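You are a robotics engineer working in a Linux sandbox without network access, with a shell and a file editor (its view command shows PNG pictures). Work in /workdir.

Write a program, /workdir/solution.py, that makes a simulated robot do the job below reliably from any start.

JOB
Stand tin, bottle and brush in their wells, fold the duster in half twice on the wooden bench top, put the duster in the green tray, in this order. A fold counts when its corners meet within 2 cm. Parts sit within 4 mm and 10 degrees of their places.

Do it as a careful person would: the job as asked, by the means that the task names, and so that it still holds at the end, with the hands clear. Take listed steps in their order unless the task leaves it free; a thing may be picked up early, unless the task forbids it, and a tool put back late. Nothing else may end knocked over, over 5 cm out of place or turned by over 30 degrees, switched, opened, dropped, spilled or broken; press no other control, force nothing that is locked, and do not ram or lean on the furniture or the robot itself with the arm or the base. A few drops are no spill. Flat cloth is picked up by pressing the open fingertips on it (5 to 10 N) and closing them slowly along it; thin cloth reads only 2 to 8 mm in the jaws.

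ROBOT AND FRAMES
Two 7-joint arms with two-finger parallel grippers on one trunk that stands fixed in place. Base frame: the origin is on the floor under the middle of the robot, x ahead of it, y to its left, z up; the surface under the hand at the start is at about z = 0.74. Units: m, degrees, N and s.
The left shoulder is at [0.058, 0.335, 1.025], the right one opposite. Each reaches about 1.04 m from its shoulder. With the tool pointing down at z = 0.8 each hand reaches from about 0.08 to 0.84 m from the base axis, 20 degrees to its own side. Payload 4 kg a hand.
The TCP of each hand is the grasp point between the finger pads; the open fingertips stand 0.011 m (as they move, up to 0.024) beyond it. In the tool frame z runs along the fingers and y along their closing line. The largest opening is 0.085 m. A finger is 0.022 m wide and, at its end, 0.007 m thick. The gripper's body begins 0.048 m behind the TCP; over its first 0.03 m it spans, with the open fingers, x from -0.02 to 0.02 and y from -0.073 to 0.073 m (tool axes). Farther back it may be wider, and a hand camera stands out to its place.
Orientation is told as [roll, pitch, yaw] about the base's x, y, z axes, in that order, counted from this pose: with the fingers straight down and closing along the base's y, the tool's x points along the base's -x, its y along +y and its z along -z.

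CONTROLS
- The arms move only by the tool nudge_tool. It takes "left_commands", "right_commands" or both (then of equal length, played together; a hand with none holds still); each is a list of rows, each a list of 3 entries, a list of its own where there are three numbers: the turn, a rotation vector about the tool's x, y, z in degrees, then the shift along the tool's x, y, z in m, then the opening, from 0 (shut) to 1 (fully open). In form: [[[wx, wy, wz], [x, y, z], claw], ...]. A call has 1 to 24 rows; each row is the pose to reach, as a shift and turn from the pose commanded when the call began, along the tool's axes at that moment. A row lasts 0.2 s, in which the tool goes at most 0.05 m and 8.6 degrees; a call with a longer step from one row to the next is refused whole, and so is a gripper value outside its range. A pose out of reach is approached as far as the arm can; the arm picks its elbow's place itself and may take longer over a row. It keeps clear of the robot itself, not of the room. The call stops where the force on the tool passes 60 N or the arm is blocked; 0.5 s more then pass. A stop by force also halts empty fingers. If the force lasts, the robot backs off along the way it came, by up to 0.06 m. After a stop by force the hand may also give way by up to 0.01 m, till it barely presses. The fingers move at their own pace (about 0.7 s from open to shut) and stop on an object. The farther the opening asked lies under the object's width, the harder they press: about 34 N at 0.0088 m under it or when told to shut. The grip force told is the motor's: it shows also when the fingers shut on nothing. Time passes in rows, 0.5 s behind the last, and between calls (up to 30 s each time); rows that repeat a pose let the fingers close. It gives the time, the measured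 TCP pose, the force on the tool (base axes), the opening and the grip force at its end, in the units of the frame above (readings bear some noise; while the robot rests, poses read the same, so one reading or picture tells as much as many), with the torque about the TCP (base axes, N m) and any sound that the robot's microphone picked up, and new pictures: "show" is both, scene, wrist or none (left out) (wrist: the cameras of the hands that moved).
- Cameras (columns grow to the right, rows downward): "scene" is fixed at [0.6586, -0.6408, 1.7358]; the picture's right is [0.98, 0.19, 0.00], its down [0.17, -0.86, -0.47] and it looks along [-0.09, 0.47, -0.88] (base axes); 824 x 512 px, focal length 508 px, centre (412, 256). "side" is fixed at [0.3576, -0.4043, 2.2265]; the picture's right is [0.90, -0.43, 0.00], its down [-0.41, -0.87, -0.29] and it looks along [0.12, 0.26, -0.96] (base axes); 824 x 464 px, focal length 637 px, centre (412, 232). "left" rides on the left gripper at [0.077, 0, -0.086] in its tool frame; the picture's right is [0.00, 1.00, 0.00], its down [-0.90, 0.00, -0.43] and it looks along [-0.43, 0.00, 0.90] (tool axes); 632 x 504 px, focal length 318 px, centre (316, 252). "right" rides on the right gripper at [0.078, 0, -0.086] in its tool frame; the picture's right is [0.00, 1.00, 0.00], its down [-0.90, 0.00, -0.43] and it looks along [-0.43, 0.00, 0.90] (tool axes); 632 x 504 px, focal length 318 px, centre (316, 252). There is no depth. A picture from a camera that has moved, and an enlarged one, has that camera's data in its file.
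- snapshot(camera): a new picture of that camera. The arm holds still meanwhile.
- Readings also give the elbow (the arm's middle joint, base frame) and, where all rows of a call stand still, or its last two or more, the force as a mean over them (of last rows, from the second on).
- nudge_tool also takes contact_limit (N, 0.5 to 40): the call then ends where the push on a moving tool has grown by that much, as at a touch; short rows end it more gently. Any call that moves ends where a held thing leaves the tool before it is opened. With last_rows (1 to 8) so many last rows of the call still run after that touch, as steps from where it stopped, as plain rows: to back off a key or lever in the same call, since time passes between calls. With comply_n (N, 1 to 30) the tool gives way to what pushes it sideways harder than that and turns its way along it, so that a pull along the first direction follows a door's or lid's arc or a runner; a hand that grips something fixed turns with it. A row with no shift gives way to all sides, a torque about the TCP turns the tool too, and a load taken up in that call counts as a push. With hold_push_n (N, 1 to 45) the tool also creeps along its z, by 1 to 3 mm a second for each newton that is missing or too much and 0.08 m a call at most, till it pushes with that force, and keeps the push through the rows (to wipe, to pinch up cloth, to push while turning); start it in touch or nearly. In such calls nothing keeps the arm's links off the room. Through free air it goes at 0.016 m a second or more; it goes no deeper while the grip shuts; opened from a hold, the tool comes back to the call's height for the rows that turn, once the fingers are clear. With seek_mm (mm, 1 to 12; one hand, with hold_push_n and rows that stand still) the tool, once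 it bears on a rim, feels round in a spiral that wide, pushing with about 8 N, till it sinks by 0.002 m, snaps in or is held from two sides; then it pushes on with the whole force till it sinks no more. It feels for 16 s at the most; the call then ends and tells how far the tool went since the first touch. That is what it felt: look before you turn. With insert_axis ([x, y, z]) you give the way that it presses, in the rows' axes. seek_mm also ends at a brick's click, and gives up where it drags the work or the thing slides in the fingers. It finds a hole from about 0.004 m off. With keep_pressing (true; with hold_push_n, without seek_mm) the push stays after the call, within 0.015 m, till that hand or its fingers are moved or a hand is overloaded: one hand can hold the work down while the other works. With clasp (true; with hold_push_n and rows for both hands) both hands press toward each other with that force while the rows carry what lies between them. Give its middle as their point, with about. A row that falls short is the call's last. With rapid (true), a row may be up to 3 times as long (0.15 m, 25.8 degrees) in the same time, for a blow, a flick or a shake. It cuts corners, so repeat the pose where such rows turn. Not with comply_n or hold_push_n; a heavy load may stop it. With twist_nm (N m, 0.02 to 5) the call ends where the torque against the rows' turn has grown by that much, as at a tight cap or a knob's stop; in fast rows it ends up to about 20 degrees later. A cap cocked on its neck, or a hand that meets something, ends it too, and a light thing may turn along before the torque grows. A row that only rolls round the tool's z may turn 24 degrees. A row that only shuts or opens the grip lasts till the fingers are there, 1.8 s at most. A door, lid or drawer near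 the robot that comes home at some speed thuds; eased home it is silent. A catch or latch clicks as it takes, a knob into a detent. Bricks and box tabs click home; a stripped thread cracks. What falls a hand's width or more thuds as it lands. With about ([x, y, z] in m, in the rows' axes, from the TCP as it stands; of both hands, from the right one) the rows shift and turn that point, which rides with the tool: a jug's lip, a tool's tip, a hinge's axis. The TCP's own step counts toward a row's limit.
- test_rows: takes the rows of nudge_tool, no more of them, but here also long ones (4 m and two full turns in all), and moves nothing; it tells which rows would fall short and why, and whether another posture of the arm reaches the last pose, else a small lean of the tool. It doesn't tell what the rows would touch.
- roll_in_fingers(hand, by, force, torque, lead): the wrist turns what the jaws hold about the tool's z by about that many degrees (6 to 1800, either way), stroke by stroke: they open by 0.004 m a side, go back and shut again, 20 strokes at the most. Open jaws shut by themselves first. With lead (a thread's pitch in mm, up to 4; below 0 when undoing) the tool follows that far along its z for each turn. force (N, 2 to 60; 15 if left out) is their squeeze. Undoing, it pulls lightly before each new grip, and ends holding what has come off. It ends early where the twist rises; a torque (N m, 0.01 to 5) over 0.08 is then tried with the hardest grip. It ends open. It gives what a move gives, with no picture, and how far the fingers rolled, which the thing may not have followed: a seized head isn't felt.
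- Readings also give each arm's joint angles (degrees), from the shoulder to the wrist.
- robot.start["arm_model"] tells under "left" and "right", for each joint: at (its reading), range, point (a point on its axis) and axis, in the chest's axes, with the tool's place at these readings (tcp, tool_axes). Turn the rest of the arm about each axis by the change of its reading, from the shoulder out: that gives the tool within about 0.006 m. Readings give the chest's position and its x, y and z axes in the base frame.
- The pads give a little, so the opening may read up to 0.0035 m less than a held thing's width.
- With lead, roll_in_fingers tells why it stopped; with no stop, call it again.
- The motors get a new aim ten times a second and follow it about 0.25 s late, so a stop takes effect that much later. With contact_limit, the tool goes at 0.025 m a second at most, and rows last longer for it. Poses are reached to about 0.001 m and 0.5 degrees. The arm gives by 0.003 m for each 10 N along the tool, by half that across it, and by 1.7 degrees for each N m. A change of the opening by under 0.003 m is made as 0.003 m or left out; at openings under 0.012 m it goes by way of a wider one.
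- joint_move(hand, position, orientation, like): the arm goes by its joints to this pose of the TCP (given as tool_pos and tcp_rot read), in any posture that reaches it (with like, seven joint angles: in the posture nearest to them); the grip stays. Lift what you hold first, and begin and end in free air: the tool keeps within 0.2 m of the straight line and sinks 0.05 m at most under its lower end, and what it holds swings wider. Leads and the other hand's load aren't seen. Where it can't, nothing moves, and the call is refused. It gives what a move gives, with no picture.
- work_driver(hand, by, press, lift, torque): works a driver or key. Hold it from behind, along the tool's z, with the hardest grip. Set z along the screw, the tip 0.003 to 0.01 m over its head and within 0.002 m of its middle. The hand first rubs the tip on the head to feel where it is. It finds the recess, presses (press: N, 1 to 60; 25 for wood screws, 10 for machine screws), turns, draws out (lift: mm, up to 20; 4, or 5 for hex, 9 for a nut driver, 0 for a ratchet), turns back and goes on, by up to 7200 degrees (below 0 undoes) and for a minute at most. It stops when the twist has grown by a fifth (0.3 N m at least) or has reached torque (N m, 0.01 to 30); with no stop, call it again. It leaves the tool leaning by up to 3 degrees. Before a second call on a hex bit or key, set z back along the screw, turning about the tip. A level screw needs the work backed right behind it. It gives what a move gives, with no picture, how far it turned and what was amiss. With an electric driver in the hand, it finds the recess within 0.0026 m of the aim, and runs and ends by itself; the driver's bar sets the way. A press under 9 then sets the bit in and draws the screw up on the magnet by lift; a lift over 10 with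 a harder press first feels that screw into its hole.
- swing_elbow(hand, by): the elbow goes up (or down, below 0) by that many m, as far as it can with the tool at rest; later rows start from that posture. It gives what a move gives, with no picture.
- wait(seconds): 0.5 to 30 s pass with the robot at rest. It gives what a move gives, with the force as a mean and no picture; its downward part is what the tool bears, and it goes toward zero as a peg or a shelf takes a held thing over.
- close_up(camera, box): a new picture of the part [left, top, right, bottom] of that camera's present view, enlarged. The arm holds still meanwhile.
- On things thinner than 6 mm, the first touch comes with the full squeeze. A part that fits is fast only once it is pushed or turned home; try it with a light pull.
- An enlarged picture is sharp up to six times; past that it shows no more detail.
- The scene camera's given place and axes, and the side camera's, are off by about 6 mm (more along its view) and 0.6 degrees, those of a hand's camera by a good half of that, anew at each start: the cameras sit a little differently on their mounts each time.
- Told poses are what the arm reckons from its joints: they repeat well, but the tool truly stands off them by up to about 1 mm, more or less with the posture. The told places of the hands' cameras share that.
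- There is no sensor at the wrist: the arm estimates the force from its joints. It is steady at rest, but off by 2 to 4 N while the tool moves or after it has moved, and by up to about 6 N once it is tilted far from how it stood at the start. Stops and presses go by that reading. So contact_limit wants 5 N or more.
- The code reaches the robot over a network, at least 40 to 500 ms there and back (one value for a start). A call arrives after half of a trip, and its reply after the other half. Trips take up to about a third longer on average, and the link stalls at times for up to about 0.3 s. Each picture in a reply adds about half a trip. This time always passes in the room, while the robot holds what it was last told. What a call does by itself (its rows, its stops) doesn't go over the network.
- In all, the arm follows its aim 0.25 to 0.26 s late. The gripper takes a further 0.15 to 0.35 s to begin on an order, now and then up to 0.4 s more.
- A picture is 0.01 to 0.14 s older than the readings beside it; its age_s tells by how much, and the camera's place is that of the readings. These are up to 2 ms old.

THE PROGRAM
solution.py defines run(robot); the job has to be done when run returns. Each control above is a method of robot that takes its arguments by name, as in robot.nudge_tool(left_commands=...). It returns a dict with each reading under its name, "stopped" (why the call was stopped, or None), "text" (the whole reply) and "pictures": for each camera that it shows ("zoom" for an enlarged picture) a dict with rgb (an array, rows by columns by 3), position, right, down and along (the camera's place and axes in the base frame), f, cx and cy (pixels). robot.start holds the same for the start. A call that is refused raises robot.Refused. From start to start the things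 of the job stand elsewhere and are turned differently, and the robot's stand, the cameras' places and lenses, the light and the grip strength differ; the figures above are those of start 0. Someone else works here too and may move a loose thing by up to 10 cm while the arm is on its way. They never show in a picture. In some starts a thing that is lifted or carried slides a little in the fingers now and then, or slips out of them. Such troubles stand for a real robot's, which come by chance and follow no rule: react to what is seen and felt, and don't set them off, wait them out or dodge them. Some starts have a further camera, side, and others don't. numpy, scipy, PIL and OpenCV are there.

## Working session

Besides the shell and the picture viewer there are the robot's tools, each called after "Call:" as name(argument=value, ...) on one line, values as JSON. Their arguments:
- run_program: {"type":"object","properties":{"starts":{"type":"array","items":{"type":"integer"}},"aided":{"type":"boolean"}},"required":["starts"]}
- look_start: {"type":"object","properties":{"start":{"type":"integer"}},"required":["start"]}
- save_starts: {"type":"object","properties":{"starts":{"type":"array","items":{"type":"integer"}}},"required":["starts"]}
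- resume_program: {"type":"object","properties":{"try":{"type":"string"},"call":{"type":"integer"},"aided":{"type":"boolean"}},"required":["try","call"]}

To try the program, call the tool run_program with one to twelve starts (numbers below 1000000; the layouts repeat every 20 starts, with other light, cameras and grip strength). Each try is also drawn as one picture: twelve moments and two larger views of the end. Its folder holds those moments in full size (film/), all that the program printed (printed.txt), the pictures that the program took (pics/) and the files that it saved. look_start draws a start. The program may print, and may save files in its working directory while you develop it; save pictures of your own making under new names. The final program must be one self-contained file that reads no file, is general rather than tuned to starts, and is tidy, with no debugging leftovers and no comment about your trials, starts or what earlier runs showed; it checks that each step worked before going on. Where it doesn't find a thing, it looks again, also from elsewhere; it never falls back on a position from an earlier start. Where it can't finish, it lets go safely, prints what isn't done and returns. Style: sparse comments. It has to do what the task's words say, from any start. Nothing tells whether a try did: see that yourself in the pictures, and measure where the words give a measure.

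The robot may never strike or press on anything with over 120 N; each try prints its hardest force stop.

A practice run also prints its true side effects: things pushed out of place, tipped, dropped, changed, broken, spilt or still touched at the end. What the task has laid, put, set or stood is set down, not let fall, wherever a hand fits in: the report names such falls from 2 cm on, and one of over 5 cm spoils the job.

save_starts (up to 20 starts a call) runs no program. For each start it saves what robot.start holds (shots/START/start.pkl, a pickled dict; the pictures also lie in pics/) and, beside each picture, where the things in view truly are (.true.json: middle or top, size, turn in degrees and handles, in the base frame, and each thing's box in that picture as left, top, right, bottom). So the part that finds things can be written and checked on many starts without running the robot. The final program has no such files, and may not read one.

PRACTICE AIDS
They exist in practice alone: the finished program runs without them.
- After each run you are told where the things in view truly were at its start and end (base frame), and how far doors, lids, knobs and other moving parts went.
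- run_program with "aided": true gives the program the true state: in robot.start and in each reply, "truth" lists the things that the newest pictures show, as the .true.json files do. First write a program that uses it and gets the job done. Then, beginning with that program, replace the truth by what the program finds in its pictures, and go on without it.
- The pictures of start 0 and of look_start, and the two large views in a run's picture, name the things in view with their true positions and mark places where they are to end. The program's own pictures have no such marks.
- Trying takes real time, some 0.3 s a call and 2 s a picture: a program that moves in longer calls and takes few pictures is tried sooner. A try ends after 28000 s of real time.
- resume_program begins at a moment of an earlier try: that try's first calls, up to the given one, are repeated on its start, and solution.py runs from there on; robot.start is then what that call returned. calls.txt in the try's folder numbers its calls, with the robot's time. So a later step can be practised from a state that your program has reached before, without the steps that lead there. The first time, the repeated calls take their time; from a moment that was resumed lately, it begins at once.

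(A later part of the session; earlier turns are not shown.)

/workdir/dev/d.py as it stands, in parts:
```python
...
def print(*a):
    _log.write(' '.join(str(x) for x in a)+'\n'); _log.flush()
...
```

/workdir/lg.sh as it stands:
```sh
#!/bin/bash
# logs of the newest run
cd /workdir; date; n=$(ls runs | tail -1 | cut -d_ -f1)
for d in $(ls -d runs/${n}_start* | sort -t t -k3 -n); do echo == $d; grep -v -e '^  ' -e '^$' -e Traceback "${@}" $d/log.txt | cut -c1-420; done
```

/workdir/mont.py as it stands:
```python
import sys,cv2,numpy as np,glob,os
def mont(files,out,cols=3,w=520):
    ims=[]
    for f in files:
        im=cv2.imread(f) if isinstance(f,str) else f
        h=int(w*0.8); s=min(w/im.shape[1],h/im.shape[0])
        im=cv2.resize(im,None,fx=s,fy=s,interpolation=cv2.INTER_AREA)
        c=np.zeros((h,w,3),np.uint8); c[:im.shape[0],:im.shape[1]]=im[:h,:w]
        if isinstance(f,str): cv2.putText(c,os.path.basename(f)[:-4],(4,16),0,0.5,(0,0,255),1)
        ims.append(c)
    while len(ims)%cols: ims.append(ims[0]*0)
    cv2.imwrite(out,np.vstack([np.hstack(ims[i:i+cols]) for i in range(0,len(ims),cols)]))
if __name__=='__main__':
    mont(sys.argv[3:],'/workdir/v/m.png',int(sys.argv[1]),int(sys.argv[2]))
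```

```bash
cd /workdir; ./lg.sh -e ' down ' -e ' laid None' -e 'top22' -e 'pinch w2' -e 'top18[78] 0'; f=""; for s in 12 32 52 72 92 112; do f="$f $(ls runs/029_start$s/pics/*zoom.png | head -3)"; done; python3 mont.py 6 300 $f
```

```text
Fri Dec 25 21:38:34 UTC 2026
== runs/029_start12
{}
12s seen [322.6 310.6] 0.95 yaw5 top23
32s hang w2.4/2.4 top184 0-3(-15 7 -2) 1-2(-13 2 0) len 319 314
44s seen [158.9 322.3] 0.97 yaw0 top14 0-3(-10 3 1) 1-2(-5 2 1) len 318 317
57s pinch w3.9/60.3
60s up w3.9/60.3 top40 0-3(-8 4 1) 1-2(-4 2 1) len 272 270
69s shut w3.9/3.9
75s hang w3.9/3.9 top202 MAX 23 0-3(-3 -13 5) 1-2(7 -7 20) 3-2(-3 5 3)
88s seen [162.  161.1] 0.95 yaw-3 top32 MAX 20 0-3(-7 -14 -1) 1-2(-17 -9 1) 3-2(-5 7 -2)
100s shut w85.2/9.6
(np.float64(0.0516), 90, 0, 40, 0.21, 0.072)
106s hang w85.2/8.7 top213 MAX 54 0-3(0 26 4) 1-2(9 -16 14) 3-2(10 11 2)
115s seen [158.9 174.3] 0.92 yaw-8 top40 MAX 51 0-3(-21 -9 0) 1-2(10 -21 -1) 3-2(-18 1 -1)
in tray [-118.4   67.2 -110.1  -87.5   42.5  -85.4   35.3   70.4]
== runs/029_start32
{'tip': 0.016, 'over': 0}
11s seen [322.3 309. ] 0.95 yaw5 top23
31s hang w2.3/2.3 top184 0-3(-17 7 -1) 1-2(-16 2 1) len 318 313
42s seen [159.  321.5] 0.98 yaw-0 top12 0-3(-9 3 1) 1-2(-5 2 1) len 319 318
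55s pinch w3.6/60.5
58s up w3.6/60.5 top40 0-3(-8 3 1) 1-2(-4 2 1) len 273 272
72s shut w3.6/4.0
78s hang w3.6/4.0 top199 MAX 26 0-3(-5 -8 9) 1-2(11 -7 15) 3-2(-8 3 1)
90s seen [163.9 161.5] 0.94 yaw-5 top24 MAX 16 0-3(-8 -8 0) 1-2(-9 -7 6) 3-2(-2 6 -1)
102s shut w85.1/3.6
(np.float64(0.0505), 90, 0, 40, 0.21, 0.072)
108s hang w85.1/3.2 top205 MAX 19 0-3(-3 5 3) 1-2(-2 -14 4) 3-2(2 0 1)
in tray [-122.1   77.6 -115.4  -81.6   38.4  -76.7   35.    78.4]
== runs/029_start52
{'lift': 0.09, 'tip': 0.012, 'over': 0.03}
12s seen [322.3 309.3] 0.95 yaw5 top23
35s hang w2.3/2.3 top185 0-3(-22 5 -2) 1-2(-12 3 1) len 318 316
47s seen [159.2 322.4] 0.97 yaw-0 top13 0-3(-9 3 1) 1-2(-6 2 1) len 319 318
62s pinch w3.6/60.3
66s up w3.6/60.3 top56 0-3(-8 4 1) 1-2(-4 2 1) len 254 252
80s shut w3.6/3.6
86s hang w3.6/3.6 top192 MAX 61 0-3(-9 -18 11) 1-2(9 -4 16) 3-2(16 37 -28)
98s seen [175.3 176. ] 0.85 yaw5 top28 MAX 54 0-3(-24 -18 0) 1-2(-9 -2 1) 3-2(28 38 0)
110s shut w85.3/10.9
(np.float64(0.0537), 90, 0, 40, 0.21, 0.072)
117s hang w85.3/10.4 top205 MAX 196 0-3(-103 -125 35) 1-2(-102 4 59) 3-2(20 146 0)
127s seen [158.  259.3] 0.74 yaw-28 top56 MAX 153 0-3(-98 -39 -51) 1-2(-104 -81 4) 3-2(-18 35 55)
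in tray [ -14.8  154.6 -116.5  -80.   -19.3  -76.4   64.5  109.3]
== runs/029_start72
{'hands': ('left', 'right')}
11s seen [322.9 310.9] 0.95 yaw5 top23
30s hang w2.3/2.3 top184 0-3(-25 5 1) 1-2(-21 2 2) len 318 315
42s seen [159.3 321.1] 0.98 yaw0 top12 0-3(-7 4 1) 1-2(-5 3 1) len 319 318
55s pinch w59.1/3.7
58s up w59.1/3.2 top43 0-3(-6 4 1) 1-2(-5 2 1) len 269 267
68s shut w3.9/3.2
74s hang w3.7/3.7 top203 MAX 20 0-3(2 7 9) 1-2(-6 6 18) 3-2(0 -4 3)
96s shut w83.3/3.2
(np.float64(0.052), 90, 0, 40, 0.21, 0.072)
102s hang w83.3/2.3 top206 MAX 29 0-3(6 1 6) 1-2(-1 15 12) 3-2(-12 -10 2)
unwind right [10.1, 56.3, 64.7, 101.3, 106.2, -99.8, -112.7]
in tray [-125.8   74.9 -118.7  -80.8   33.9  -76.2   25.3   87.9]
== runs/029_start92
{'lift': 0.065, 'tilt': 30, 'under': 0.014}
12s seen [322.  309.5] 0.95 yaw5 top23
34s hang w2.4/2.4 top184 0-3(-14 6 -2) 1-2(-16 2 1) len 319 315
46s seen [158.8 322. ] 0.98 yaw-0 top12 0-3(-7 3 1) 1-2(-6 3 1) len 318 318
64s up w2.4/60.4 top34 0-3(-4 3 1) 1-2(-3 3 1) len 298 298
73s shut w2.4/2.0
80s hang w2.4/1.6 top188 MAX 151 0-3(48 -140 29) 1-2(-2 -85 28) 3-2(-79 37 0)
unwind right [32.3, 27.5, -0.2, 132.0, 14.4, -18.9, 42.6]
98s seen [216.7 203.4] 0.67 yaw7 top43 MAX 171 0-3(-6 -151 0) 1-2(-61 -134 0) 3-2(-87 8 0)
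111s shut w85.2/2.4
(np.float64(0.0527), 90, 0, 40, 0.21, 0.072)
118s hang w85.2/2.4 top216 MAX 143 0-3(-35 -11 43) 1-2(-136 10 42) 3-2(-77 62 0)
128s seen [280.8 184.1] 0.65 yaw13 top49 MAX 210 0-3(-200 -45 -16) 1-2(-174 -55 10) 3-2(-7 11 33)
in tray [-144.1   60.9 -136.7  -79.3   90.8   89.3   53.5  147.6]
== runs/029_start112
{'lift': 0.09, 'tip': 0.012, 'over': 0.003, 'tilt': 30, 'under': 0.014}
16s seen [321.6 309.5] 0.96 yaw5 top23
40s hang w2.5/2.5 top184 0-3(-9 7 -2) 1-2(-10 1 0) len 319 313
53s seen [159.3 322.4] 0.97 yaw-0 top12 0-3(-7 4 1) 1-2(-4 2 1) len 319 317
74s pinch w6.0/60.0
78s up w6.0/60.0 top41 0-3(-6 4 1) 1-2(-3 2 1) len 251 249
93s shut w5.5/3.2
100s hang w3.5/2.7 top195 MAX 69 0-3(-5 -13 9) 1-2(25 2 20) 3-2(-12 36 -28)
unwind right [30.4, 27.5, -2.8, 131.9, 10.8, -18.4, 46.1]
119s seen [172.9 180.6] 0.85 yaw3 top27 MAX 53 0-3(-18 -13 0) 1-2(-12 -5 0) 3-2(24 34 0)
133s shut w85.3/3.5
(np.float64(0.0517), 90, 0, 40, 0.21, 0.072)
140s hang w85.3/2.7 top219 MAX 49 0-3(-9 17 18) 1-2(-7 0 15) 3-2(8 -14 -30)
151s seen [170.7 189.5] 0.84 yaw-19 top31 MAX 115 0-3(-22 -12 -6) 1-2(6 -45 -1) 3-2(49 61 6)
in tray [ -82.3   95.8 -113.7  -70.9   36.4  -88.7   57.5   66.5]
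```

View /workdir/v/m.png

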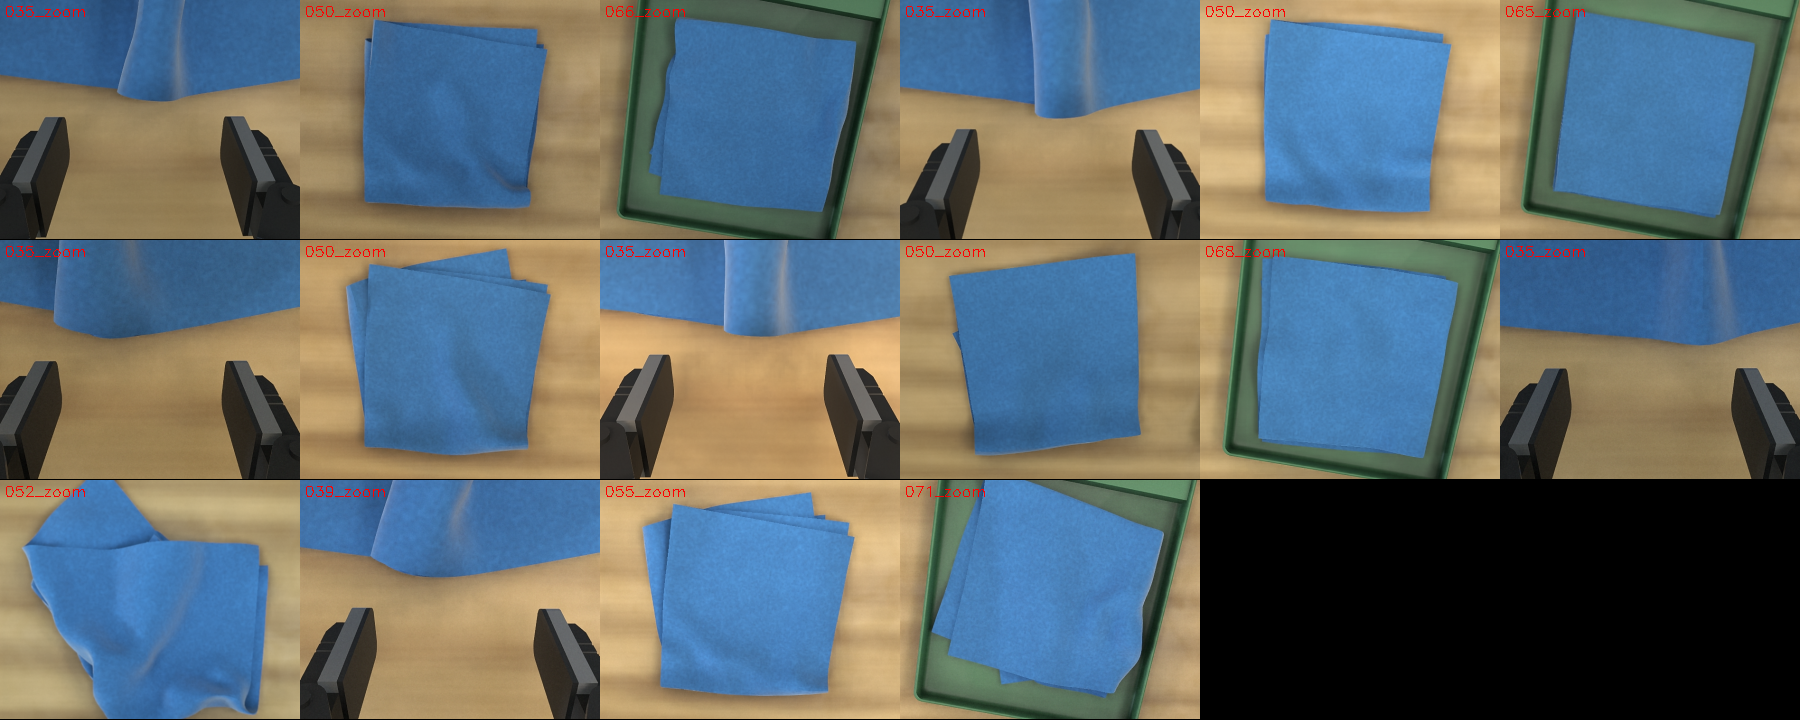

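```bash
cd /workdir; ls runs/029_start32/film; python3 - <<'E'
import cv2,glob,numpy as np
from mont import mont
ims=[]
for s in (12,32,72):
    fs=sorted(glob.glob(f'runs/029_start{s}/film/*'))
    print(len(fs),cv2.imread(fs[0]).shape)
    ims+=[f for f in fs[8:12]]
mont(ims,'v/m.png',4,490)
E
```

```text
00_0s.png
01_15s.png
02_20s.png
03_31s.png
04_42s.png
05_48s.png
06_60s.png
07_72s.png
08_83s.png
09_97s.png
10_105s.png
11_118s.png
12 (400, 640, 3)
12 (400, 640, 3)
12 (400, 640, 3)
```

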